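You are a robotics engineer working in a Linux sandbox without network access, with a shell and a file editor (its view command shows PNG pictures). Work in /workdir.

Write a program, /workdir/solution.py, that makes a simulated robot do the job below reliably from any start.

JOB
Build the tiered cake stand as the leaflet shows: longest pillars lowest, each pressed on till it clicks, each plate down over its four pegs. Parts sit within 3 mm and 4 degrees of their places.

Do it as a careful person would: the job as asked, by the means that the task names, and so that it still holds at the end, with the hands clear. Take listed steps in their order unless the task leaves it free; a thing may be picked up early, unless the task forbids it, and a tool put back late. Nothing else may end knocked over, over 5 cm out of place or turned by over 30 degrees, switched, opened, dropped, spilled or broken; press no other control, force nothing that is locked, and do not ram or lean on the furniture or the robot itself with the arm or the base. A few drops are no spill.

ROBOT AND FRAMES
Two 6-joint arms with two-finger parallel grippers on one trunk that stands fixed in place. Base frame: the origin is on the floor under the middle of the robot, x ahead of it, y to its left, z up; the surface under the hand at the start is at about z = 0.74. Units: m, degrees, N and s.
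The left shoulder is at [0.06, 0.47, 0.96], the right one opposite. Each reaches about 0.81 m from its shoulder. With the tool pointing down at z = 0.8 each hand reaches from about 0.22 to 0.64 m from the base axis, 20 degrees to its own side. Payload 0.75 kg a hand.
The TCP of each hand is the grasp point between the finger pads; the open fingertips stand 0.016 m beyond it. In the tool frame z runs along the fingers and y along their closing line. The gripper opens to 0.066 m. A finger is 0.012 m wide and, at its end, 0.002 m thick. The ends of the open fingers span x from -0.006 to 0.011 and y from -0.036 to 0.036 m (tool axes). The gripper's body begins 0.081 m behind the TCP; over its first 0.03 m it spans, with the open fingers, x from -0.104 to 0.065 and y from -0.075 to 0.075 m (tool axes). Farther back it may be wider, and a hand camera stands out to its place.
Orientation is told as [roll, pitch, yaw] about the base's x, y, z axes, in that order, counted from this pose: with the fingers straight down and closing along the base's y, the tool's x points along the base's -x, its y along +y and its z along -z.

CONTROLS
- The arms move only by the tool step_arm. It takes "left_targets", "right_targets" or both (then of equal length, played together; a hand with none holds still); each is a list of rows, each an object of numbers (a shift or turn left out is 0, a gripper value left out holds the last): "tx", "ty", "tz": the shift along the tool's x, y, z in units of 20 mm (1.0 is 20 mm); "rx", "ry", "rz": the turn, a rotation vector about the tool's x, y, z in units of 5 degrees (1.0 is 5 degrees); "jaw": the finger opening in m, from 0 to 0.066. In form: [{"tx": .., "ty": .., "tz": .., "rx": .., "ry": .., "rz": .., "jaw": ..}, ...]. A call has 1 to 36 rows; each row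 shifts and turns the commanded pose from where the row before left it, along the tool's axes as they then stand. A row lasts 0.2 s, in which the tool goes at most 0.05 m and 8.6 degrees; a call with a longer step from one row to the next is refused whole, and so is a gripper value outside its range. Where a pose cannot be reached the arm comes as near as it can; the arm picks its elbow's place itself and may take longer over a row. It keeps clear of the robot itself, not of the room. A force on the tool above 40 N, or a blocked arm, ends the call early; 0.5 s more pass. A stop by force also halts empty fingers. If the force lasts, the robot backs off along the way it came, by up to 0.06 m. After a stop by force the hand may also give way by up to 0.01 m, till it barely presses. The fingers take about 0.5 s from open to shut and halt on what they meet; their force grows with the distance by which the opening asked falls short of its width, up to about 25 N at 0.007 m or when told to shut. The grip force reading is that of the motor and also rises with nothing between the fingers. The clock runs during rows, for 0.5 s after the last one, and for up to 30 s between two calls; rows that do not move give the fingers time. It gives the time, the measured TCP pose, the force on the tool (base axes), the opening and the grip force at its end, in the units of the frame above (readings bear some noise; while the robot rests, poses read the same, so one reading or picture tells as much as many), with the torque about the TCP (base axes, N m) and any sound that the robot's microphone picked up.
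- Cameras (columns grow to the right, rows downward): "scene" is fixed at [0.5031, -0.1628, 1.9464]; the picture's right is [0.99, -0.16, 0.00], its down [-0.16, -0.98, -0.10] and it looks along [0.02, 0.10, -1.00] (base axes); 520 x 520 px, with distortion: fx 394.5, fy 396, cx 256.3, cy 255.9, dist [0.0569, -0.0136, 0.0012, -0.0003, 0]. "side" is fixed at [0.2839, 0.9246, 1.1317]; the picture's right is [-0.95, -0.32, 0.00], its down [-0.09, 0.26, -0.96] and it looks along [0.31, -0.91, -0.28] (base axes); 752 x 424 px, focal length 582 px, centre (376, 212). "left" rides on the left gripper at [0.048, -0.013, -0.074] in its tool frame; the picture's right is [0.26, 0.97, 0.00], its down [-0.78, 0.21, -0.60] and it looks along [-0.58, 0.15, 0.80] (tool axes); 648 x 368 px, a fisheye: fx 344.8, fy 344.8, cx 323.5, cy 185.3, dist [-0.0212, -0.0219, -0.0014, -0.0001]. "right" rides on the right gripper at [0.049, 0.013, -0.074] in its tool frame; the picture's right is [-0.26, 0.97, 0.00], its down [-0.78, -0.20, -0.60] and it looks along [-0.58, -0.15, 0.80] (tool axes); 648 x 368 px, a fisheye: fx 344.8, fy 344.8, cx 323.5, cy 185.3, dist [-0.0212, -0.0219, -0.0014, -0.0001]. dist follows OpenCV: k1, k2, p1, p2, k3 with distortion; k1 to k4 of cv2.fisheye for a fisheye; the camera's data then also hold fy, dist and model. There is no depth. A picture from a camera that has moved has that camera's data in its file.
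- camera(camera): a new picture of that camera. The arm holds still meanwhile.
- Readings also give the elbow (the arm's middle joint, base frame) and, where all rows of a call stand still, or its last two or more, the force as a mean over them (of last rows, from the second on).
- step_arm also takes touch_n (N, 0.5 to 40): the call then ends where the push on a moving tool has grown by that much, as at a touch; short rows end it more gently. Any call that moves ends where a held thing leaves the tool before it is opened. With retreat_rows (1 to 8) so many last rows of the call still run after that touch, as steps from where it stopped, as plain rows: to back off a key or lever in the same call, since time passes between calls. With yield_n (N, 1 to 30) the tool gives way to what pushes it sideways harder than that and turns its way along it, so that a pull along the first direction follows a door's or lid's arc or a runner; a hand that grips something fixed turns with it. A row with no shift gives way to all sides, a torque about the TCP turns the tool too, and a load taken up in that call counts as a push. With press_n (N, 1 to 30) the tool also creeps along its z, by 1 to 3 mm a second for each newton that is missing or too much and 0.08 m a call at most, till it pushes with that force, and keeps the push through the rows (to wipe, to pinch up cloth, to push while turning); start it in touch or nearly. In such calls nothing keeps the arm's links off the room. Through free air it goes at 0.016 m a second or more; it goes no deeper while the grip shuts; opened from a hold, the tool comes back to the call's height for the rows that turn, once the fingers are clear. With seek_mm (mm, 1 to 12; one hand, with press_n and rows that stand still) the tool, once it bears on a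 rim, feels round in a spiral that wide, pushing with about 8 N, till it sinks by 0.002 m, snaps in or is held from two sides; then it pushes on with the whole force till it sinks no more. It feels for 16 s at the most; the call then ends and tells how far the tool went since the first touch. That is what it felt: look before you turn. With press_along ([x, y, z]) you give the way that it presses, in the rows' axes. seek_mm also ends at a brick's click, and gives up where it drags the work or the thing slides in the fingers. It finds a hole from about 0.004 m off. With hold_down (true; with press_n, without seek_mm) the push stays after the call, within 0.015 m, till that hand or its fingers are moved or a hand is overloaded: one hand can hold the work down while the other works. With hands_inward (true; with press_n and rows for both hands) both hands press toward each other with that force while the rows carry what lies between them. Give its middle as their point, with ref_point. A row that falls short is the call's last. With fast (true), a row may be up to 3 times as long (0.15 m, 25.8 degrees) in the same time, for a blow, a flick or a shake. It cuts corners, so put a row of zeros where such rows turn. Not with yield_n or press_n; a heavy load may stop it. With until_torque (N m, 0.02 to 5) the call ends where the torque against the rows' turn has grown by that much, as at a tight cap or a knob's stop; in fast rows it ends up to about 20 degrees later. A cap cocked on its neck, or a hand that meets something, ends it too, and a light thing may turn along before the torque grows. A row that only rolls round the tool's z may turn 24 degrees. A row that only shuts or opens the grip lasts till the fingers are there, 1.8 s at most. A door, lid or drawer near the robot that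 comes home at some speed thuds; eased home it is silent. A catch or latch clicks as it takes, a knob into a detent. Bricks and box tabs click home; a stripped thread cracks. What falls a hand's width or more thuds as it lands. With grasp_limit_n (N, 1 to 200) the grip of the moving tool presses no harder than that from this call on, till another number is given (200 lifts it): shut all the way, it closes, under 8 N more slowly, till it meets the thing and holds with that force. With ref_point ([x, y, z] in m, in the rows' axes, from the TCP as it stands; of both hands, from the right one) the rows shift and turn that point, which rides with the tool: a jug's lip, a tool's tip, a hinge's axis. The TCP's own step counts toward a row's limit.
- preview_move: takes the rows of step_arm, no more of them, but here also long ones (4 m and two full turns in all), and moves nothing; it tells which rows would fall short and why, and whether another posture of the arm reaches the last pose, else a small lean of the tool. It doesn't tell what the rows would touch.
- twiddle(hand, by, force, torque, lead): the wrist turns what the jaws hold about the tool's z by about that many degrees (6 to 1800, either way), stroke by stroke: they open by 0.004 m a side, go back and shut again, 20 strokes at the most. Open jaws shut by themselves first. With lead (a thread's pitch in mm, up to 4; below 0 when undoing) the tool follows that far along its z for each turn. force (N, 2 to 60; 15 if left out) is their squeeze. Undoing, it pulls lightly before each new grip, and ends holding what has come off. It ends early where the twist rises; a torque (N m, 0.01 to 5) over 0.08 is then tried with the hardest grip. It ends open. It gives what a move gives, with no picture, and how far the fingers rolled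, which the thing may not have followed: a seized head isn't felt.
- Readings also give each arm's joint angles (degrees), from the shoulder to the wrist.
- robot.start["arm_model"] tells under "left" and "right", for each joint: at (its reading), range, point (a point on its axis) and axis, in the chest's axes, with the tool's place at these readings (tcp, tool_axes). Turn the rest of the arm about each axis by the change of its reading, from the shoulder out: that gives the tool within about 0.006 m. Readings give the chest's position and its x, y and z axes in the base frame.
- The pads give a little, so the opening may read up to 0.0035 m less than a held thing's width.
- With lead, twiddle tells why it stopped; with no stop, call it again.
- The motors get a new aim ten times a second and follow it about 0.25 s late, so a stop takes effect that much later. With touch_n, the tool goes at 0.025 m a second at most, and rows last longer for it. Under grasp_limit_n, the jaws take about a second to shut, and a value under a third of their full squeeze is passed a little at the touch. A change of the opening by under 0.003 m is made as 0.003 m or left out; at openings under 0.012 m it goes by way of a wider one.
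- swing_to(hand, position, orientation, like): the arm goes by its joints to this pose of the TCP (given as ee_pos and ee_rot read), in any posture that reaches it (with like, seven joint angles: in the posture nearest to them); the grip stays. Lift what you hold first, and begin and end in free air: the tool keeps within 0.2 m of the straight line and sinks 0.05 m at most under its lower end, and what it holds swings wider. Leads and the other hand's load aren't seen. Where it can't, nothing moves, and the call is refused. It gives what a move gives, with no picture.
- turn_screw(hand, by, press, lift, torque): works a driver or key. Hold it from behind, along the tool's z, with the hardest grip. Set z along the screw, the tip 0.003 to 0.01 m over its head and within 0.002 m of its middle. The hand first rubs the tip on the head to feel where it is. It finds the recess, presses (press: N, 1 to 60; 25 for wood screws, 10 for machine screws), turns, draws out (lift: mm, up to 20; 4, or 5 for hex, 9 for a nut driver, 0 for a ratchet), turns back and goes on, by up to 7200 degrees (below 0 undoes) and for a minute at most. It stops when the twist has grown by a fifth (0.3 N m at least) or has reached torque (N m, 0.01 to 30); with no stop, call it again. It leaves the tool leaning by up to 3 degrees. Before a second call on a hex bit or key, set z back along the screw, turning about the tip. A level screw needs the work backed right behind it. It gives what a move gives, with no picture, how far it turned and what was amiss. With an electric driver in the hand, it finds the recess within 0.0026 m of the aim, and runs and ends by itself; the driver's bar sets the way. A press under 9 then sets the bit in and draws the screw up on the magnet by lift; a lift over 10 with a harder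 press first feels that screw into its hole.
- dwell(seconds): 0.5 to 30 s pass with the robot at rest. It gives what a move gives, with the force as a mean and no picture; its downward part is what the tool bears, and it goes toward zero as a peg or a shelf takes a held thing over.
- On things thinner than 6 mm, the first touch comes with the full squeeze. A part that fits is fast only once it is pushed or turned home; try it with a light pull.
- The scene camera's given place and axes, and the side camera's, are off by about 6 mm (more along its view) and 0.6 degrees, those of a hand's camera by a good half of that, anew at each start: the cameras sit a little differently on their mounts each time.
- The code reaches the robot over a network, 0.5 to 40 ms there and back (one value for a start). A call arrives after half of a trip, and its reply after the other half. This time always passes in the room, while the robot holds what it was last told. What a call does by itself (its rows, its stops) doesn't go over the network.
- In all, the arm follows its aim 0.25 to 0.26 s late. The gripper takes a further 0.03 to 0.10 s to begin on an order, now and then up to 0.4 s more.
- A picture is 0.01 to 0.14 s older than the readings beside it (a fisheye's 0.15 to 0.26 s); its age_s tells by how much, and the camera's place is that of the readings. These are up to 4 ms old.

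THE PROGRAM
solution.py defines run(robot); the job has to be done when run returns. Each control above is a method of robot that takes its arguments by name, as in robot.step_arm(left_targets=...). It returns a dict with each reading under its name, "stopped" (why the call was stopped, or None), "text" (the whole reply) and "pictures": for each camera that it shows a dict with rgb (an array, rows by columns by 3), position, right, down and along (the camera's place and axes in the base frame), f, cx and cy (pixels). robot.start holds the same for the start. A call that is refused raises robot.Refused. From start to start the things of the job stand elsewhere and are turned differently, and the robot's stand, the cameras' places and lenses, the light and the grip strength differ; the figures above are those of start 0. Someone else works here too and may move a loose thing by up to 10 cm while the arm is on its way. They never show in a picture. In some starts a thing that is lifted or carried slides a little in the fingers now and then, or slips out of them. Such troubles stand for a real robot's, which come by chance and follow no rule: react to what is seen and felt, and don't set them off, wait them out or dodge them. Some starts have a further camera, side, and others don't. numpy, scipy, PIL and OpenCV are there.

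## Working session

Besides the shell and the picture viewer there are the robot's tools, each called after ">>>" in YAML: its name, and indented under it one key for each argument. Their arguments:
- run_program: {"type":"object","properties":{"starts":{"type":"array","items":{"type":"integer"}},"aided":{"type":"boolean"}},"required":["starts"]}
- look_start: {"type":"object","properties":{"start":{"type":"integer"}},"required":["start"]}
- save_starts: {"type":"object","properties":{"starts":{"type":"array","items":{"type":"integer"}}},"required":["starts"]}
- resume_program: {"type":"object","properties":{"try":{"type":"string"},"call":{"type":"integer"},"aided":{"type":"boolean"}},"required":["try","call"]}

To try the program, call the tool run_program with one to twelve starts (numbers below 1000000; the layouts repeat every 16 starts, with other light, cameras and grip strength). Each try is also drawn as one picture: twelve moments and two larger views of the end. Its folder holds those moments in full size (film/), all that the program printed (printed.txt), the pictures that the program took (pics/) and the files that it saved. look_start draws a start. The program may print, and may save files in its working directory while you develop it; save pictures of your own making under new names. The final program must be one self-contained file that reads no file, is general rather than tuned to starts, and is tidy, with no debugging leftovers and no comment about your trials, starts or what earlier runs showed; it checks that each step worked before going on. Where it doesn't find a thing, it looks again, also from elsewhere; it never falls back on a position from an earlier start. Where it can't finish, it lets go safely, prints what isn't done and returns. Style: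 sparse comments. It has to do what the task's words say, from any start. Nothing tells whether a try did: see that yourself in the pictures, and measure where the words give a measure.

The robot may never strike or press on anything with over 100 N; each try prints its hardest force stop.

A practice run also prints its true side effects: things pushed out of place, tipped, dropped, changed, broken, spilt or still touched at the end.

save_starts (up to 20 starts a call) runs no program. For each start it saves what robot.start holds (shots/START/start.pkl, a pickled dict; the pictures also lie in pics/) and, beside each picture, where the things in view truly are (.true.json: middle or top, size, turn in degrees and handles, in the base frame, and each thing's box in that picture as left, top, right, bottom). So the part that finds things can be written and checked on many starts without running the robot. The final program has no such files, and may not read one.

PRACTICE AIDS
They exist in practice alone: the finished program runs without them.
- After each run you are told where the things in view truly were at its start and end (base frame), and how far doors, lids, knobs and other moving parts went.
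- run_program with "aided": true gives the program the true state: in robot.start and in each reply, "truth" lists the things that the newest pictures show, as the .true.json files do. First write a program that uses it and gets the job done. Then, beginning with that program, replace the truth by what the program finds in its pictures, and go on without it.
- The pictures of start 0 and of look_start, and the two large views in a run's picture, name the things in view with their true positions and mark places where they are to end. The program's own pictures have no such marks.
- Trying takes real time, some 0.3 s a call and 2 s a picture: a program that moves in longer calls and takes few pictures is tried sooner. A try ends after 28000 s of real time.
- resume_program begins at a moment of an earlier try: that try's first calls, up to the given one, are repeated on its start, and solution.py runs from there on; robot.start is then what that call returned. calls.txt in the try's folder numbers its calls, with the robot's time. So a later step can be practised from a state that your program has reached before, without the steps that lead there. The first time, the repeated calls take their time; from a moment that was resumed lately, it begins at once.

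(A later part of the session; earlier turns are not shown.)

```bash
cd /workdir; cat m/c_view.py m/d_track.py
```

```text
# ---------------------------------------------------------------- pictures

Marks = namedtuple("Marks", "points normals targets sigmas swell")


def no_marks():
    return Marks(np.zeros((0, 3)), np.zeros((0, 2)), np.zeros(0), np.zeros(0), np.zeros(0))


def joined(marks):
    return Marks(*map(np.concatenate, zip(no_marks(), *marks)))


def camera_pose(picture):
    u, _, vt = np.linalg.svd(np.array([picture["right"], picture["down"], picture["along"]], float).T)
    return pose(u @ vt, picture["position"])


def sample(image, pixels):
    return ndimage.map_coordinates(image, [pixels[..., 1], pixels[..., 0]], order=1, mode="nearest")


def peak(scores):
    """The place and height of each row's maximum, and whether it lies inside the row."""
    rows, best = np.arange(len(scores)), scores.argmax(1)
    at = np.clip(best, 1, scores.shape[1] - 2)
    before, top, after = scores[rows, at - 1], scores[rows, at], scores[rows, at + 1]
    shift = 0.5 * (before - after) / np.minimum(before - 2 * top + after, -1e-9)
    return at + np.clip(shift, -1, 1), top, at == best


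def goldness(red, green, blue):
    """About 0.2 on wood and over 0.4 on gold, the narrow white glints on gold included."""
    gold = 1.6 * np.log(green + 6) - np.log(blue + 6) - 0.6 * np.log(red + 6)
    glint = cv2.morphologyEx(green, cv2.MORPH_TOPHAT, cv2.getStructuringElement(cv2.MORPH_ELLIPSE, (19, 19)))
    near = cv2.dilate(cv2.blur(gold, (3, 3)), cv2.getStructuringElement(cv2.MORPH_ELLIPSE, (17, 17))) > 0.4
    return gold + 0.55 * near * np.clip(glint / 30 - 0.3, 0, 1) * np.clip((green - 150) / 60, 0, 1)


class View:
    """A picture, its lens and the camera's pose M."""

    def __init__(self, picture):
        self.rgb = np.asarray(picture["rgb"])
        self.focal = np.array([picture["f"], picture.get("fy", picture["f"])], float)
        self.centre = np.array([picture["cx"], picture["cy"]], float)
        self.k = np.array(picture.get("dist", np.zeros(5)), float)
        self.fisheye = picture.get("model") == "fisheye"
        self.M = camera_pose(picture)
        self.red, self.green, self.blue = cv2.split(cv2.GaussianBlur(self.rgb.astype(np.float32), (0, 0), 0.7))
        self.gold = goldness(self.red, self.green, self.blue)
        self.free = np.zeros(self.blue.shape, np.uint8)
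        self.free[3:-3, 3:-3] = 1

    @property
    def eye(self):
        return self.M[:3, 3]

    def _bent(self, angle):
        t, k = np.minimum(angle, 1.35) ** 2, self.k
        return 1 + t * (k[0] + t * (k[1] + t * (k[2] + t * k[3])))

    def lens(self, X):
        if self.fisheye:
            r = np.hypot(X[..., 0], X[..., 1]) + 1e-12
            angle = np.arctan2(r, X[..., 2])
            return X[..., :2] * (angle * self._bent(angle) / r)[..., None] * self.focal + self.centre
        x, y, k = X[..., 0] / X[..., 2], X[..., 1] / X[..., 2], self.k
        r = np.minimum(x * x + y * y, 2.0)
        g = 1 + r * (k[0] + r * (k[1] + r * k[4]))
        return np.stack([x * g + 2 * k[2] * x * y + k[3] * (r + 2 * x * x),
                         y * g + 2 * k[3] * x * y + k[2] * (r + 2 * y * y)], -1) * self.focal + self.centre

    def project(self, points):
        return self.lens((np.asarray(points) - self.eye) @ self.M[:3, :3])

    def rays(self, pixels):
        """World directions of a hand camera's pixels."""
        m = (pixels - self.centre) / self.focal
        angle = bent = norm(m, axis=-1, keepdims=True) + 1e-12
        for _ in range(4):
            angle = bent / self._bent(angle)
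        return np.concatenate([m * np.sin(angle) / bent, np.cos(angle)], -1) @ self.M[:3, :3].T

    def shows(self, pixels):
        h, w = self.free.shape
        x, y = np.clip(pixels[..., 0], 0, w - 1), np.clip(pixels[..., 1], 0, h - 1)
        return self.free[y.astype(int), x.astype(int)] > 0

    def sees(self, points, cylinders, margin=0.002):
        to = points - self.eye
        return self.shows(self.project(points)) & (cylinder_hits(self.eye, unit(to), cylinders)
                                                   > norm(to, axis=1) - margin)

    def outline(self, points):
        return cv2.convexHull(np.clip(self.project(points), -3000, 3000).round().astype(np.int32))

    def silhouette(self, cylinders):
        mask = np.zeros_like(self.free)
        for row in cylinders:
            count = 20 if row[7] < 0.02 else 60
            corners = apply(along(row[3:6], row[:3]), np.vstack([ring(row[7], count), ring(row[7], count, row[6])]))
            ahead = unit(corners - self.eye) @ self.M[:3, 2]
            if ahead.max() > 0.4:
                cv2.fillConvexPoly(mask, self.outline(corners[ahead > -0.5]), 1)
        return mask

    def hide(self, cylinders):
        self.free[cv2.dilate(self.silhouette(cylinders), np.ones((11, 11))) > 0] = 0

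    def hide_fingers(self, tool, jaw, margin):
        h, w = self.free.shape
        hidden = np.zeros_like(self.free)
        for corners in finger_hulls(jaw):
            edges = [np.linspace(a, b, 6) for a, b in itertools.combinations(apply(tool, corners), 2)]
            cv2.fillConvexPoly(hidden, self.outline(np.vstack(edges)), 1)
        y, x = np.ogrid[:h, :w]
        self.free[:] = 0
        self.free[3:-3, 3:-3] = 1
        self.free[cv2.distanceTransform(1 - hidden, cv2.DIST_L2, 3) <= margin] = 0
        self.free[np.hypot(x - self.centre[0], y - self.centre[1]) > 0.96 * self.focal[0]] = 0

    def slopes(self, points, normals):
        """How each point's pixel moves along its normal under a twist of the world."""
        steps = self.project(points[:, None] + 1e-5 * np.eye(3)) - self.project(points)[:, None]
        g = np.einsum("nij,nj->ni", steps, normals) / 1e-5
        return np.hstack([g, np.cross(points, g)])

    def misses(self, marks, M):
        """The marks' errors in pixels for a part at pose M, and their slopes."""
        points = apply(M, marks.points)
        return (self.project(points) * marks.normals).sum(1) - marks.targets, self.slopes(points, marks.normals)

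    def profiles(self, image, pixels, normals, reach):
        return sample(image, pixels[:, None] + np.arange(-reach, reach + 1)[:, None] * normals[:, None])

    def white_of(self, plate):
        r = plate.shape.white
        pixels = self.project(apply(plate.M, np.vstack([ring(0.88 * r, 40), ring(0.4 * r, 20)])))
        pixels = pixels[self.shows(pixels)].astype(int)
        if len(pixels) < 5:
            return np.full(3, 255.0)
        colours = self.rgb[pixels[:, 1], pixels[:, 0]].astype(float)
        return np.median(colours[colours[:, 2] >= np.median(colours[:, 2])], 0) + 1


def find_discs(view, shape, height, around, span, count=3):
    """Likely middles of a white disc of this shape within span of a point."""
    step = 0.002
    radius = shape.white / step
    n = int((span + 1.2 * shape.white) / step)
    offsets = np.arange(-n, n + 1) * step
    grid = np.stack(np.broadcast_arrays(around[0] + offsets, around[1] + offsets[:, None], height), -1)
    pixels = view.project(grid)
    shown = cv2.erode(view.shows(pixels).astype(np.float32), np.ones((5, 5)))
    blue = cv2.GaussianBlur(sample(view.blue, pixels), (0, 0), 1.0)
    gy, gx = np.gradient(np.log(blue + 25))
    weight = shown / np.maximum(np.hypot(gx, gy), 0.05)
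    bright = shown * np.clip(blue / (np.percentile(blue[shown > 0], 97) + 1) if shown.any() else 0, 0, 1)
    m = int(1.15 * radius)
    y, x = np.mgrid[-m:m + 1, -m:m + 1].astype(np.float32)
    r = np.hypot(x, y) + 1e-6

    def total(image, kernel):
        return cv2.filter2D(image.astype(np.float32), -1, kernel.astype(np.float32), borderType=cv2.BORDER_CONSTANT)

    def mean(image, band):
        return total(image, band) / np.maximum(total(shown, band), 0.4 * band.sum())

    score = 0
    for scale in (0.95, 1.0, 1.05):
        band = np.exp(-0.5 * ((r - scale * radius) / 1.5) ** 2)
        edge = -(total(gx * weight, band * x / r) + total(gy * weight, band * y / r))
        score = np.maximum(score, edge / np.maximum(total(shown, band), 0.4 * band.sum()))
    score = score * mean(bright, (r > 0.75 * radius) & (r < 0.92 * radius))
    score[np.hypot(offsets, offsets[:, None]) > span] = 0
    found = []
    for _ in range(count):
        at = np.unravel_index(score.argmax(), score.shape)
        found.append((score[at], grid[at]))
        score[norm(grid - grid[at], axis=-1) < 0.025] = 0
    return [(value, point) for value, point in found if value > 0.2]


def rim_marks(view, plate, blockers, reach):
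    """Where the plate's white face ends, and how many such points should show."""
    local = ring(plate.shape.white, 96)
    local = local[view.sees(apply(plate.M, local), blockers)]
    pixels = view.project(apply(plate.M, local))
    tangents = unit(view.project(apply(plate.M, local @ rot(2, 1e-3))) - pixels)
    normals = tangents[:, ::-1] * [1, -1]
    normals *= np.sign(((view.project(apply(plate.M, local * 1.01)) - pixels) * normals).sum(1))[:, None]
    if not len(local):
        return no_marks(), 0
    white = view.white_of(plate)
    red, blue = (view.profiles(image, pixels, normals, reach + 3) / white[c] for image, c in ((view.red, 0), (view.blue, 2)))
    bright = np.clip(blue[:, :-4] / 0.75, 0, 1) ** 2
    drop, dimming = blue[:, 1:-3] - blue[:, 3:-1], red[:, 1:-3] - red[:, 3:-1]
    gilding = (drop - 0.9 * dimming) * bright
    rows, rough = np.arange(len(local)), gilding.argmax(1)
    at, _, inside = peak(drop - 0.5 * np.maximum(np.abs(np.arange(drop.shape[1]) - rough[:, None]) - 1, 0))
    good = inside & (np.abs(at - rough) < 1.4) & (gilding[rows, rough] > 0.04)
    at -= reach + 1
    good &= view.shows(pixels + at[:, None] * normals)
    # In glare the gilding fades, and the edge found may be the outer one.
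    clear = (dimming[rows, rough] < 0.55 * drop[rows, rough]) & (gilding[rows, rough] > 0.12)
    sigmas = np.where(clear, 0.8, 0.004 * view.focal[0] / norm(plate.M[:3, 3] - view.eye) + 1)
    return Marks(local[good], normals[good], ((pixels * normals).sum(1) + at)[good], sigmas[good],
                 np.ones(good.sum())), len(local)


def spots_of(plate):
    """Middles and radii of the holes and bare pegs."""
    return ([(hole + UP * (0.0007 if plate.placed else -0.0004), 0.005) for hole in plate.holes]
            + [(peg + UP * 0.0039, 0.005) for i, peg in enumerate(plate.pegs) if i not in plate.filled])


def spot_marks(view, plate, blockers, reach):
    """Where the holes and pegs show as dark spots, and how many should."""
    marks, expected = [], 0
    for local, radius in spots_of(plate):
        around = apply(plate.M, local + ring(1.7 * radius, 8))
        point = apply(plate.M, local)
        size = radius * view.focal[0] / norm(point - view.eye)
        if size < 2.5 or not view.sees(around, blockers, 0.004).all():
            continue
        expected += 1
        pixel, half = view.project(point), int(1.5 * size) + reach + 1
        corner = np.maximum(pixel.round().astype(int) - half, 0)
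        window = view.blue[corner[1]:corner[1] + 2 * half + 1, corner[0]:corner[0] + 2 * half + 1]
        white = np.percentile(window, 70)
        labels, count = ndimage.label(window < min(0.78 * white, 0.5 * (white + window.min())))
        rim = set(np.concatenate([labels[0], labels[-1], labels[:, 0], labels[:, -1]]))
        spots = []
        for label in set(range(1, count + 1)) - rim:
            moments = cv2.moments(cv2.convexHull(np.argwhere(labels == label)[:, ::-1].astype(np.int32)))
            if 0.12 < moments["m00"] / (np.pi * size ** 2) < 2.0:
                spots.append(corner + np.array([moments["m10"], moments["m01"]]) / moments["m00"])
        spot = min(spots, key=lambda s: norm(s - pixel), default=None)
        if spot is not None and norm(spot - pixel) < reach + 0.3 * size:
            marks.append(Marks(np.array([local, local]), np.eye(2), spot, np.full(2, 0.3 + 0.04 * size), np.zeros(2)))
    return joined(marks), expected


def best_turn(view, plate, blockers):
    """The turn about its axis that lays the plate's holes and pegs on dark spots."""
    local = np.array([spot for spot, _ in spots_of(plate)])
    turns = rad(np.arange(-45, 45, 1.5))
    points = np.vstack([apply(plate.M, local @ rot(2, turn).T) for turn in turns])
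    dark = 1 - sample(cv2.GaussianBlur(view.blue, (0, 0), 1.5), view.project(points)) / view.white_of(plate)[2]
    dark = np.where(view.sees(points, blockers, 0.004), np.clip(dark, 0, 0.6), 0.1)
    return turns[dark.reshape(len(turns), -1).sum(1).argmax()]


# ---------------------------------------------------------------- calibration and tracking

def soft_weights(errors, sigmas):
    return 1 / (sigmas ** 2 + 0.5 * errors ** 2)


class Tracker:
    """An iterated Kalman filter over each arm's errors and the plates' poses.

    An arm's state is its joint offsets, its sag per N m, its camera's mounting error and the small
    error left over in its latest picture.
    """
    OFFSET, SAG, MOUNT, SLACK, ARM = slice(0, 6), slice(6, 12), slice(12, 18), slice(18, 24), 24
    SLACK_SIGMA = np.r_[[0.0005] * 3, [rad(0.12)] * 3]

    def __init__(self, mounts):
        self.mounts = mounts
        self.plates = [Plate(level) for level in range(4)]
        arm = np.r_[rad([2, 1.5, 1.5, 3, 3, 3]), rad([1e-3, 0.08, 0.15, 0.3, 0.3, 1e-3]),
                    0.0025, 0.0025, 0.004, rad([0.5] * 3), self.SLACK_SIGMA]
        self.P = np.diag(np.r_[arm, arm, np.ones(24), 0.5] ** 2)
        self.x = np.zeros(len(self.P))

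    def _arm(self, side):
        first = self.ARM * (side == "left")
        return np.arange(first, first + self.ARM)

    def _plate(self, plate):
        return 2 * self.ARM + 6 * plate.level + np.arange(6)

    def _reset(self, where, values, sigmas):
        self.x[where], self.P[where], self.P[:, where] = values, 0, 0
        self.P[where, where] = np.square(sigmas)

    def _place(self, plate):
        x = self.x[self._plate(plate)]
        plate.M = pose(spin([x[3], x[4], 0]) @ rot(2, x[5]), x[:3])
        while plate.seat is not None:
            self.plates[plate.level - 1].M = plate.M @ inverse(plate.seat)
            plate = self.plates[plate.level - 1]

    def expect(self, plate, M, across, height, tilt, turn):
        self._reset(self._plate(plate), np.r_[M[:3, 3], -M[1, 2], M[0, 2], np.arctan2(M[1, 0], M[0, 0])],
                    [across, across, height, tilt, tilt, turn])
        self._place(plate)

    def loosen(self, plate, across, turn):
        where = self._plate(plate)[[0, 1, 5]]
        self.P[where, where] += np.square([across, across, turn])

    def joint_error(self, side, q, load=0.0):
        x = self.x[self._arm(side)]
        return x[self.OFFSET] + x[self.SAG] * weight_torques(side, q, load)

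    def slack(self, side, M, sign=1):
        slack = sign * self.x[self._arm(side)][self.SLACK]
        return pose(spin(slack[3:]) @ M[:3, :3], M[:3, 3] + slack[:3])

    def mount(self, side):
        error = self.x[self._arm(side)][self.MOUNT]
        return self.mounts[side] @ pose(spin(error[3:]), error[:3])

    def _aim(self, view):
        """Sets the view's pose from the state and gives its twists for that arm's state."""
        tool, axes, points = chain(view.side, view.q + self.joint_error(view.side, view.q, view.load))
        view.tool = self.slack(view.side, tool)
        view.M = view.tool @ self.mount(view.side)
        joints = twists(axes, points)
        return np.hstack([joints, joints * weight_torques(view.side, view.q, view.load),
                          free_twists(view.M[:3, :3].T, view.eye), free_twists(np.eye(3), tool[:3, 3])])

    def _relative(self, view, plate):
        """The plate's twist against the camera for each state."""
        self._place(plate)
        T = np.zeros((6, len(self.x)))
        T[:, self._arm(view.side)] = -self._aim(view)
        T[:, self._plate(plate)] = free_twists(np.eye(3), plate.M[:3, 3])
        return T

    def doubt(self, view, plate, point=np.zeros(3)):
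        """How uncertain the place of a point of the plate is, sideways and against the camera."""
        T = self._relative(view, plate)
        shift = np.hstack([np.eye(3), np.cross(apply(plate.M, point), np.eye(3))])[:2] @ T
        return np.sqrt(np.trace(shift @ self.P @ shift.T))

    def begin(self, view):
        arm = self._arm(view.side)
        self._reset(arm[self.SLACK], 0, self.SLACK_SIGMA)
        self._aim(view)
        doubt = np.sqrt(self.P[arm[self.MOUNT], arm[self.MOUNT]][:3].sum())
        view.hide_fingers(view.tool, view.jaw, 5 + 4000 * doubt)

    def _settle(self, view, plate, marks, prior, stiffness):
        for _ in range(2):
            T = self._relative(view, plate)
            errors, slopes = view.misses(marks, plate.M)
            J = slopes @ T
            J[:, -1] = marks.swell
            errors = errors + marks.swell * self.x[-1]
            w = soft_weights(errors, marks.sigmas)
            A = stiffness + J.T @ (J * w[:, None])
            self.x = self.x - np.linalg.solve(A, stiffness @ (self.x - prior) + J.T @ (w * errors))
        self._relative(view, plate)
        return A, np.abs(view.misses(marks, plate.M)[0] + marks.swell * self.x[-1])

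    def _fit(self, view, plate, others, guess):
        prior, stiffness = self.x.copy(), np.linalg.inv(self.P)
        if guess is not None:
            middle = Marks(np.zeros((2, 3)), np.eye(2), view.project(guess), np.ones(2), np.zeros(2))
            errors, slopes = view.misses(middle, plate.M)
            J = slopes @ self._relative(view, plate)
            self.x = self.x - self.P @ J.T @ np.linalg.solve(J @ self.P @ J.T + np.eye(2), errors)
            self._settle(view, plate, middle, prior, stiffness)
        pixels = int(1.5 * self.doubt(view, plate) * view.focal[0] / norm(view.eye - plate.M[:3, 3]))
        reaches = (10, 6, 5, 4) if guess is not None else (min(max(pixels, 6), 18), 6, 5, 4)
        for reach in reaches:
            blockers = np.vstack([others, solids(plate.pillars())])
            rim, rim_count = rim_marks(view, plate, blockers, reach)
            if len(rim.targets) < 18:
                return False
            if reach == 5 and spots_of(plate) and not plate.turn_known:
                turn = self._plate(plate)[5]
                self.x[turn] = prior[turn] = self.x[turn] + best_turn(view, plate, blockers)
                self._place(plate)
            spots, spot_count = spot_marks(view, plate, blockers, reach + 2) if reach <= 5 else (no_marks(), 0)
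            posts = post_marks(view, plate, others, reach) if reach <= 5 else no_marks()
            A, errors = self._settle(view, plate, joined([rim, posts, spots]), prior, stiffness)
        on_rim = (errors[:len(rim.targets)] < 0.5 + rim.sigmas).sum()
        on_spot = (errors[len(errors) - len(spots.targets):].reshape(-1, 2).max(1) < 3.5 * spots.sigmas[::2]).sum()
        surprise = (self.x - prior) @ stiffness @ (self.x - prior)
        view.note = (plate.level, on_rim, rim_count, on_spot, spot_count, round(surprise, 1))  # DEV
        view.marks = getattr(view, "marks", {}); view.marks[plate.level] = (rim, spots)  # DEV
        found = on_rim / rim_count + (on_spot + 0.5) / (spot_count + 1)
        if found < 1.15 or surprise > 40 or (on_spot < 2 and spots_of(plate) and not plate.turn_known):
            return False
        self.P = np.linalg.inv(A)
        plate.turn_known = True
        return True

    def track(self, view, plate, others):
        """Refines the state from one plate. None: it is hardly in view. False: it is not there."""
        self._reset([-1], 0, [0.5])
        doubt, to = self.doubt(view, plate), view.eye - plate.M[:3, 3]
        shown = view.sees(apply(plate.M, ring(plate.shape.white, 32)), np.vstack([others, solids(plate.pillars())]))
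        if shown.mean() < 0.22 or norm(to) > 0.55 or to[2] < 0.35 * norm(to):
            return None
        guesses = [None] if doubt < 0.004 else []
        guesses += [point for _, point in find_discs(view, plate.shape, plate.M[2, 3], plate.M[:3, 3],
                                                     min(3 * doubt + 0.01, 0.16), 2)]
        prior = self.x.copy()
        for guess in guesses:
            if self._fit(view, plate, others, guess):
                break
            self.x = prior.copy()
            self._relative(view, plate)
        else:
            return False
        for other in self.plates:
            self._place(other)
        return True
```

```bash
cd /workdir; cat m/e_pillars.py m/h_look.py
```

```text
# ---------------------------------------------------------------- finding pillars

def outline_points(view, cylinders):
    """Points of a pillar's outline, with their pixels and outward normals."""
    M = along(cylinders[0, 3:6], cylinders[0, :3])
    eye = apply(inverse(M), view.eye)
    points, tangents = [], []
    for row in cylinders[1:]:
        bottom = (row[:3] - M[:3, 3]) @ M[:3, 2]
        count = int(np.clip(row[7] * view.focal[0] / norm(row[:3] - view.eye), 8, 40))
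        for z in (bottom, bottom + row[6]):
            points.append(ring(row[7], count, z))
            tangents.append(ring(1, count, phase=np.pi / 2))
    heights = np.arange(0.014, cylinders[0, 6] - 0.008, 0.005)
    for sign in (1, -1):
        angle = np.arctan2(eye[1], eye[0]) + sign * np.arccos(min(1, SHAFT / np.hypot(eye[0], eye[1])))
        points.append(ring(SHAFT, 1, phase=angle) + heights[:, None] * UP)
        tangents.append(np.tile(UP, (len(heights), 1)))
    points, tangents = apply(M, np.vstack(points)), np.vstack(tangents) @ M[:3, :3].T
    pixels = view.project(points)
    normals = unit(view.project(points + 1e-4 * tangents) - pixels)[:, ::-1] * [1, -1]
    ahead, behind = (np.isfinite(cylinder_hits(view.eye, view.rays(pixels + step * normals), cylinders))
                     for step in (0.3, -0.3))
    edge = ahead != behind
    return points[edge], pixels[edge], (normals * np.where(ahead, -1, 1)[:, None])[edge]


def edge_marks(view, pillar, others, reach, held=False):
    """Where the pillar's gold ends, and how many such points should show.

    Of a held pillar there show the top, which may glare white, and an arc of the foot.
    """
    own = pillar.cylinders()
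    points, pixels, normals = outline_points(view, own)
    beside = view.rays(pixels + 3 * normals)
    good = np.isinf(cylinder_hits(view.eye, beside, np.vstack([own, others])))
    good &= cylinder_hits(view.eye, view.rays(pixels), others) > norm(points - view.eye, axis=1)
    across, _, heights = apply(inverse(pillar.M), points).T
    if held:
        good &= (heights > pillar.body - 0.005) | (np.abs(across) > 0.6 * COLLAR) & (heights < 0.004)
    else:
        good &= view.shows(pixels) & view.shows(pixels + 3 * normals)
    points, pixels, normals, heights = points[good], pixels[good], normals[good], heights[good]
    if not len(points):
        return no_marks(), 0
    gold = np.clip(view.profiles(view.gold, pixels, normals, reach + 4), 0, 0.55)
    colour = np.stack([view.profiles(image, pixels, normals, reach + 4) for image in (view.red, view.green, view.blue)])
    drop = (gold[:, :-6] + gold[:, 1:-5] - gold[:, 5:-1] - gold[:, 6:]) / 2
    if held:
        drop[heights > pillar.body - 0.002] = 0.3
    steps = np.arange(-reach - 1, reach + 2)
    contrast = norm(colour[..., 2:-4] - colour[..., 4:-2], axis=0)
    merit = np.maximum(drop, 0) * np.sqrt(contrast) * np.exp(-0.5 * (steps / reach) ** 2)
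    rows, rough = np.arange(len(points)), merit.argmax(1)
    at, height, inside = peak(contrast * (np.abs(steps - steps[rough][:, None]) <= 2))
    good = inside & (np.abs(at - rough) < 1.6) & (drop[rows, rough] > 0.13) & (height > 8)
    targets = (pixels * normals).sum(1) + at - reach - 1
    return Marks(apply(inverse(pillar.M), points[good]), normals[good], targets[good], np.full(good.sum(), 0.7),
                 np.ones(good.sum())), len(points)


def post_marks(view, plate, others, reach):
    """The outlines of the pillars that stand on a plate, as marks of the plate."""
    marks, pillars = [], plate.pillars()
    for pillar in pillars:
        own, _ = edge_marks(view, pillar, np.vstack([others, solids(p for p in pillars if p is not pillar)]), reach)
        marks.append(own._replace(points=apply(inverse(plate.M) @ pillar.M, own.points), sigmas=2 * own.sigmas,
                                  swell=0 * own.swell))
    return joined(marks)


def fit_pillar(pillar, views, others, sigmas, reaches=(8, 5, 3), held=False):
    """Moves the pillar onto its outlines; sigmas tell how freely it shifts and turns in its own axes.

    Gives the share of the outline that was found.
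    """
    first, middle = pillar.M, pillar.middle
    T = free_twists(first[:3, :3].T, middle)
    x, stiffness = np.zeros(6), np.diag(1 / np.square(sigmas))
    for reach in reaches:
        found = [edge_marks(view, pillar, others, reach, held) for view in views]
        for _ in range(2):
            A, b, near = stiffness.copy(), stiffness @ x, 0
            for view, (marks, _) in zip(views, found):
                errors, slopes = view.misses(marks, pillar.M)
                J, w = slopes @ T, 0.3 * soft_weights(errors, marks.sigmas * reach / 3)
                A, b, near = A + J.T @ (J * w[:, None]), b + J.T @ (w * errors), near + (np.abs(errors) < 1.5).sum()
            x = x - np.linalg.solve(A, b)
            R = first[:3, :3] @ spin(x[3:])
            pillar.M = pose(R, middle + first[:3, :3] @ x[:3] - R[:, 2] * pillar.body / 2)
    return near / (sum(count for _, count in found) + 10)


def fit_loose(pillar, views, others, reaches=(8, 5, 3), height=0.003):
    if pillar.standing:
        pillar.M = pose(p=pillar.M[:3, 3])
        return fit_pillar(pillar, views, others, [0.005, 0.005, height, 0.003, 0.003, 1e-4], reaches)
    pillar.M = along(pillar.M[:3, 2], pillar.M[:3, 3])
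    return fit_pillar(pillar, views, others, [0.005, height, 0.007, 23 * height, 0.15, 1e-4], reaches)


def fit_held(pillar, view):
    """Fits a pillar that may have slid and turned between the pads: first its top, then its foot."""
    y, body = view.tool[:3, 1], pillar.body
    axis, top = unit(pillar.M[:3, 2] - y * (pillar.M[:3, 2] @ y)), apply(pillar.M, UP * body)
    head = pose(np.stack([np.cross(y, axis), y, axis], 1), top - y * ((top - view.tool[:3, 3]) @ y))

    def pixels(circle, leans, shifts):
        return view.project(apply(head, np.array([circle @ rot(1, lean).T for lean in leans])[:, None] + shifts[:, None]))

    shifts = np.array(list(itertools.product(range(-16, 17), [0], range(-12, 13, 2)))) / 1000
    inner, outer = (pixels(ring(COLLAR + step, 28), rad(np.arange(-20, 21, 5)), shifts) for step in (-0.001, 0.001))
    contrast = norm([sample(image, inner) - sample(image, outer) for image in (view.red, view.green, view.blue)], axis=0)
    golden = np.clip(sample(view.red, inner) - sample(view.blue, inner), 0, 60) / 60
    head = head @ pose(p=shifts[(np.minimum(contrast, 45) * (0.5 + golden)).mean(-1).max(0).argmax()])

    leans = rad(np.arange(-24, 24.1, 0.4))
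    arc = ring(1, 48)[np.arange(-7, 8)] * np.sign(apply(inverse(head), view.eye)[0])
    inner, outer = (np.clip(sample(view.gold, pixels(arc * (COLLAR + step) - body * UP, leans, np.zeros((1, 3)))), 0, 0.5)
                    for step in (-0.001, 0.001))
    score = (inner - 1.5 * outer).mean(-1)[:, 0] + 0.05 * np.exp(-(leans / rad(10)) ** 2)
    pillar.M = head @ pose(rot(1, leans[score.argmax()])) @ pose(p=-body * UP)
    pillar.notes = [np.degrees(leans[score.argmax()]).round(1), score.max().round(2)]  # DEV
    return fit_pillar(pillar, [view], solids([]), [0.002, 0.001, 0.002, 0.01, 0.03, 1e-4], (8, 5, 3, 3), True)


def explain(view, evidence, mask):
    return np.where(cv2.dilate(mask, np.ones((5, 5))) > 0, np.minimum(evidence, 0), evidence)


def gold_evidence(view, plates, pillars=()):
    """Above zero for gold that these things don't explain, below zero where no pillar can be."""
    evidence = np.clip((view.gold - 0.33) / 0.1, -1.5, 1)
    known = view.silhouette(solids(pillars))
    for plate in plates:
        rows = plate.cylinders()
        face = view.silhouette(upright(plate.M, [(0, 0, 0, 0, plate.shape.white - 0.003)]))
        known |= view.silhouette(rows[:1]) & ~face | view.silhouette(np.vstack([rows[1:], solids(plate.pillars())]))
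    return explain(view, evidence, known) * view.free


def support(pillar, views, evidences):
    """The evidence within the pillar's outlines: its sum, and its mean."""
    masks = [view.silhouette(pillar.cylinders()) & view.free for view in views]
    total = sum(float(evidence[mask > 0].sum()) for mask, evidence in zip(masks, evidences))
    return total, total / (sum(int(mask.sum()) for mask in masks) + 200)


def find_pillars(views, plates, known, low, high, floor=TABLE + 0.005):
    """The pillars that lie or stand within a box, the clearest first."""
    step, turns = 0.003, rad(np.arange(0, 180, 10))
    grid = np.stack(np.meshgrid(np.arange(low[0], high[0], step), np.arange(low[1], high[1], step)), -1)
    layers = [np.dstack([grid, np.full(grid.shape[:2], floor + z)]) for z in (0.012, 0.025, 0.038)]
    pixels = [view.project(np.array(layers)) for view in views]
    shown = [view.shows(at) for view, at in zip(views, pixels)]
    y, x = np.mgrid[-9:10, -9:10] * step
    bars = [(np.abs(x * np.cos(a) + y * np.sin(a)) < 0.024) & (np.abs(y * np.cos(a) - x * np.sin(a)) < 0.007)
            for a in turns]
    evidences = [gold_evidence(view, plates, known) for view in views]
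    found, tried = [], np.zeros((2,) + grid.shape[:2], bool)
    for _ in range(30):
        hull = sum(sample(cv2.blur(e, (3, 3)), at) * seen for e, at, seen in zip(evidences, pixels, shown))
        hull = (hull / (sum(shown) + 1.0)).astype(np.float32)
        lying = np.array([cv2.filter2D(hull[0], -1, bar / bar.sum()) for bar in bars])
        scores = np.array([cv2.blur(hull.mean(0), (3, 3)), lying.max(0)]) * ~tried
        if scores.max() < 0.15:
            break
        others, trials = solids([*known, *found, *(p for plate in plates for p in plate.pillars())]), []
        best = np.unravel_index(scores.argmax(), scores.shape)[1:]
        distance = norm(grid - grid[best], axis=-1)
        for kind, score in enumerate(scores * (distance < 0.016)):
            at = np.unravel_index(score.argmax(), score.shape)
            if score[at] < 0.5 * scores.max():
                continue
            tried[kind] |= norm(grid - grid[at], axis=-1) < 0.012
            axis = ring(1, 1, phase=turns[lying[:, at[0], at[1]].argmax()])[0]
            for tier, body in enumerate(PILLAR_BODY):
                starts = [pose(p=[*grid[at], floor])] if kind == 0 else [
                    along(way * axis, layers[0][at] + axis * (slide - way * body / 2))
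                    for way in (1, -1) for slide in np.arange(-0.024, 0.025, 0.006)]
                pillars = sorted((Pillar(tier, M) for M in starts), key=lambda p: -support(p, views, evidences)[0])
                trials += {round(p.M[:3, 2] @ axis): p for p in pillars[::-1]}.values()
        shares = [fit_loose(pillar, views, others) for pillar in trials]
        sums = [support(pillar, views, evidences) for pillar in trials]
        best = int(np.argmax([total * (0.5 + share) for (total, _), share in zip(sums, shares)]))
        trials[best].note = (round(scores.max(), 2), round(shares[best], 2), round(sums[best][1], 2), sorted([int(t * (0.5 + s)) for (t, _), s in zip(sums, shares)])[::-1][:3])  # DEV
        if shares[best] > 0.3 and sums[best][1] > 0.3:
            found.append(trials[best])
            evidences = [explain(view, e, view.silhouette(found[-1].cylinders())) for view, e in zip(views, evidences)]
        else: REJ.append(trials[best])  # DEV
    return found
REJ = []  # DEV


# ---------------------------------------------------------------- looking about

class Surveyor:
    """Swings the arms about and keeps the world in line with what the cameras show."""

    def __init__(self, robot):
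        self.link = Link(robot)
        self.tracker = Tracker({side: inverse(self.link.tool(side)) @ camera_pose(robot.start["pictures"][side])
                                for side in SIDES})
        self.plates = self.tracker.plates
        self.world = World(self.plates)
        self.arms = [Arm(self.link, self.tracker, side) for side in SIDES]
        self.scene_shift = np.zeros(3)

    def park(self, arm):
        if np.abs(arm.q - PARKED).max() > rad(6):
            arm.follow(self.world.route(arm, PARKED) if self.world.leaflet else [PARKED])
        arm.get_in_step()

    def swing(self, arm, q):
        for other in self.arms:
            if other is not arm:
                self.park(other)
        arm.follow(self.world.route(arm, q))
        arm.get_in_step()

    def swing_over(self, arm, M):
        q = arm.solve(self.world.hover(arm, M), rad(1.2))
        if q is None:
            raise Trouble("the %s arm cannot get above its goal" % arm.side)
        self.swing(arm, q)

    def rise(self, arm):
        arm.glide(self.world.hover(arm, arm.tool))

    def read(self, arm, view):
        """Tracks the plates that a picture shows."""
        self.tracker.begin(view)
        if arm.part:
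            view.hide(arm.part.cylinders(view.tool @ inverse(arm.hold)))
        plates = [plate for plate in [self.world.top, *self.world.spare] if plate is not arm.part]
        view.shown = {}
        for plate in sorted(plates, key=lambda plate: norm(view.project(plate.M[:3, 3]) - view.centre)):
            view.note = None  # DEV
            view.shown[plate] = self.tracker.track(view, plate, self.world.obstacles(plate, arm.part))
            if view.shown[plate] is not None: LOG.say("  track", len(LOG.calls), view.shown[plate], view.note, "doubt %.1f" % (1e3 * self.tracker.doubt(view, plate, np.array([plate.shape.pegs, 0, 0]))), "slack", (self.tracker.x[self.tracker._arm(view.side)][18:21] * 1e3).round(1))  # DEV
        return view

    def look(self, arm):
        LOG.snap(self, "look")  # DEV
        return self.read(arm, arm.picture())

    def viewpoints(self, arm, aim):
        camera = self.tracker.mount(arm.side)
        for distance, heading, (tilt, roll) in itertools.product(
                (0.23, 0.31), range(0, 360, 30), ((0, 0), (12, 0), (15, 180), (30, 180), (45, 180))):
            R = tool_axes(*rad([heading, tilt, roll]))
            M = pose(R, aim - R @ apply(camera, unit(np.array([0, -0.2, 1])) * distance))
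            q = arm.solve(M)
            if q is not None:
                yield M, q

    def sighting(self, arm, targets):
        """A function of the tool's pose: the ways from the targets to the camera, and how well each shows."""
        field, blockers = arm.field(), self.world.obstacles(arm.part)

        def sight(M):
            to = apply(M, field.eye) - targets
            ways, distances = unit(to), norm(to, axis=1)
            clear = cylinder_hits(apply(M, field.eye), -ways, blockers) > distances - 0.02
            shown = field.shows(field.project(apply(inverse(M), targets)))
            return ways, clear * shown * np.clip((ways[:, 2] - 0.35) / 0.3, 0, 1) * np.minimum(0.26 / distances, 1) ** 2

        return sight

    def cover(self, arm, targets, weights, views, count, enough=0.0, near=None):
        """Adds up to count views, each showing as many targets as it can from a side not yet seen."""
        sight = self.sighting(arm, targets)
        for _ in range(count):
            earlier = [sight(view.tool) for view in views]
            need, aims = weights * np.prod([np.ones(len(targets))] + [1 - 0.6 * seen for _, seen in earlier], 0), []
            while len(aims) < 4 and need.max() > 0:
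                group = norm(targets - targets[need.argmax()], axis=1) < 0.13
                aims.append(np.average(targets[group], 0, need[group]))
                need = need * ~group
            options, start = [], arm.q
            for M, q in itertools.chain(*(self.viewpoints(arm, aim) for aim in aims + [np.average(targets, 0, weights)])):
                ways, gain = sight(M)
                for before, seen in earlier:
                    gain = gain * (1 - seen * (0.4 + 0.55 * np.exp(-(norm(ways - before, axis=1) / 0.5) ** 2)))
                effort = 0.08 * strain(q) + (0.06 * np.abs(q - start).max() if near is None else 0.15 * norm(q - near))
                options.append((gain @ weights * np.exp(-effort), M, q))
            options.sort(key=lambda option: -option[0])
            gain, q = next(((gain, q) for gain, M, q in options if self.world.swing_room(arm, M) > 0.015), (0, None))
            if gain <= enough:
                break
            self.swing(arm, q)
            views.append(self.look(arm))
            LOG.say(" view", arm.side, "gain %.1f of %.0f" % (gain, weights.sum()), np.degrees(q).round())  # DEV
        return views

    def outline_of(self, plate):
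        return apply(plate.M, np.vstack([ring(plate.shape.white, 8), plate.pegs + UP * PEG_HEIGHT, plate.holes]))

    def locate(self, arm, plate, views, limit, point=np.zeros(3)):
        """Takes more pictures until a point of the plate is known to within a limit."""
        targets = self.outline_of(plate)
        for _ in range(4):
            if any(view.shown[plate] for view in views) and self.tracker.doubt(views[-1], plate, point) < limit:
                return views
            if sum(view.shown[plate] is False for view in views) < 3:
                self.cover(arm, targets, np.ones(len(targets)), views, 1)
        if not any(view.shown[plate] for view in views):
            raise Trouble("the %s is not where it was" % plate.shape.name)
        return views

    def overview(self):
        """Finds the plates roughly in the scene camera's picture, and gives that picture."""
        for arm in self.arms:
            self.park(arm)
        scene = self.link.picture("scene")
        scene.M, scene.middles = moved(scene.M, self.scene_shift), {}
        for plate in [self.world.top, *self.world.spare]:
            height = plate.M[2, 3] if plate.seat is not None else TABLE + (0.014 if plate.level else 0.018)
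            discs = find_discs(scene, plate.shape, height, [0.55, 0], 0.6)
            if not discs:
                raise Trouble("the %s is not to be seen" % plate.shape.name)
            middle = scene.middles[plate] = discs[0][1]
            if plate.M is None or norm(middle - plate.M[:3, 3]) > 0.015:
                turn = 0 if plate.M is None else np.arctan2(plate.M[1, 0], plate.M[0, 0])
                self.tracker.expect(plate, pose(rot(2, turn), middle), 0.015, 0.002, rad(0.15), 1.0)
                plate.turn_known = False
            else:
                self.tracker.loosen(plate, 0.002, rad(2))
        if self.world.leaflet is None:
            self.world.leaflet = max(plate.M[0, 3] for plate in self.plates[2:]) + 0.11, self.plates[0].M[1, 3] + 0.1
        return scene

    def glints(self, scene):
        """Points over the table at which the scene camera shows something small that is golden or bright."""
        bright = cv2.morphologyEx(scene.red, cv2.MORPH_TOPHAT, np.ones((11, 11))) > 70
        points = Table.GRID.reshape(-1, 3) + 0.02 * UP
        points = points[(points[:, 0] > 0.24) & (points[:, 0] < self.world.leaflet[0] - 0.02) & (np.abs(points[:, 1]) < 0.7)]
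        pixels = scene.project(points)
        covered = cv2.dilate(scene.silhouette(solids(self.plates)), np.ones((9, 9)))
        found = (sample(cv2.blur(scene.gold, (2, 2)), pixels) > 0.4) | (sample(bright.astype(float), pixels) > 0.9)
        points = points[found & scene.shows(pixels) & (sample(covered, pixels) == 0)]
        return points[np.unique((points / 0.03).round(), axis=0, return_index=True)[1]]

    def missing(self):
        """How many pillars of each length are not accounted for."""
        return [4 - len(plate.filled) - sum(pillar.tier == plate.level for pillar in self.world.loose)
                for plate in self.plates[:3]]

    def on_half(self, arm, points):
        return SIDES[arm.side] * (self.plates[0].M[1, 3] - points[..., 1]) > 0

    def scan(self, arm, glints):
        """Pictures of one arm's half of the table; the first one shows a whole plate."""
        plates = [plate for plate in self.world.spare if self.on_half(arm, plate.M[:3, 3])] + [self.world.top]
        outlines, glints = [self.outline_of(plate) for plate in plates], glints[self.on_half(arm, glints)]
        views = self.cover(arm, outlines[0], np.ones(len(outlines[0])), [], 1)
        targets = np.vstack([glints, *outlines])
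        self.cover(arm, targets, np.where(np.arange(len(targets)) < len(glints), 1, 0.45), views, 6, 2.5)
        for plate in plates:
            self.locate(arm, plate, views, 0.004)
        return views

    def search(self, arm, views):
        """Finds the loose pillars on one arm's half of the table, looking again at those seen poorly."""
        world, way = self.world, SIDES[arm.side]
        known = [pillar for pillar in world.loose if not self.on_half(arm, pillar.middle)]
        box = np.sort([[0.24, self.plates[0].M[1, 3] + way * 0.03], [world.leaflet[0], -way * 0.72]], 0)
        for more in (3, 0):
            LOG.quiet = True  # DEV
            for view in views:
                self.read(arm, view)
            LOG.quiet = False  # DEV
            found, count = find_pillars(views, self.plates, known, *box), len(views)
            world.loose = known + found
            LOG.say("found", " ".join("%d%s(%.3f %.3f %.3f|%.2f)" % (p.tier, "S" if p.standing else "L", *p.middle, p.note[3][0] / p.note[3][1]) for p in found))  # DEV
            ends = np.array([apply(pillar.M, UP * z) for pillar in found for z in (0.003, pillar.body)])
            if not found or len(self.cover(arm, ends, np.ones(len(ends)), views, more, 1 + 0.08 * len(ends))) == count:
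                break

    def survey(self, arms):
        scene = self.overview()
        glints = self.glints(scene)
        for arm, views in reversed([(arm, self.scan(arm, glints)) for arm in arms]):
            self.search(arm, views)
        if self.world.table is None:
            self.scene_shift = np.mean([plate.M[:3, 3] - middle for plate, middle in scene.middles.items()], 0)
            scene.M = moved(scene.M, self.scene_shift)
            self.world.table = Table(scene, self.plates)

    def confirm(self, arm, pillar, pick):
        """Checks from near the picking pose that a pillar is where it was. Tells if nothing new lies beside it."""
        targets = apply(pillar.M, np.vstack([ring(COLLAR, 4, pillar.body * t) for t in (0, 0.5, 1.1)]))
        hover, before = self.world.hover(arm, pick), pillar.middle
        if pillar.standing and self.sighting(arm, targets)(hover)[1][4:].mean() > 0.45:
            self.swing_over(arm, pick)
            view = self.look(arm)
        else:
            view, = self.cover(arm, targets, np.ones(len(targets)), [], 1, near=arm.solve(hover, rad(4)))
        share = fit_loose(pillar, [view], self.world.obstacles(pillar), (12, 8, 5, 3), 0.0007)
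        evidence = gold_evidence(view, self.plates, [other for other in self.world.loose if other is not pillar])
        _, mean = support(pillar, [view], [evidence])
        strange = cv2.erode((explain(view, evidence, view.silhouette(pillar.cylinders())) > 0.5).astype(np.uint8), np.ones((11, 11)))
        strange &= view.silhouette(upright(pose(p=pillar.middle), [(0, 0, -0.01, 0.03, 0.07)]))
        LOG.say("  confirm %d share %.2f mean %.2f strange %d" % (len(LOG.calls), share, mean, strange.sum()), ((pillar.middle - before) * 1e3).round(1))  # DEV
        if share < 0.35 or mean < 0.2 or norm(pillar.middle - before) > 0.012:
            raise Trouble("a %s pillar is not where it was" % PILLAR_NAMES[pillar.tier])
        return strange.sum() < 60
```

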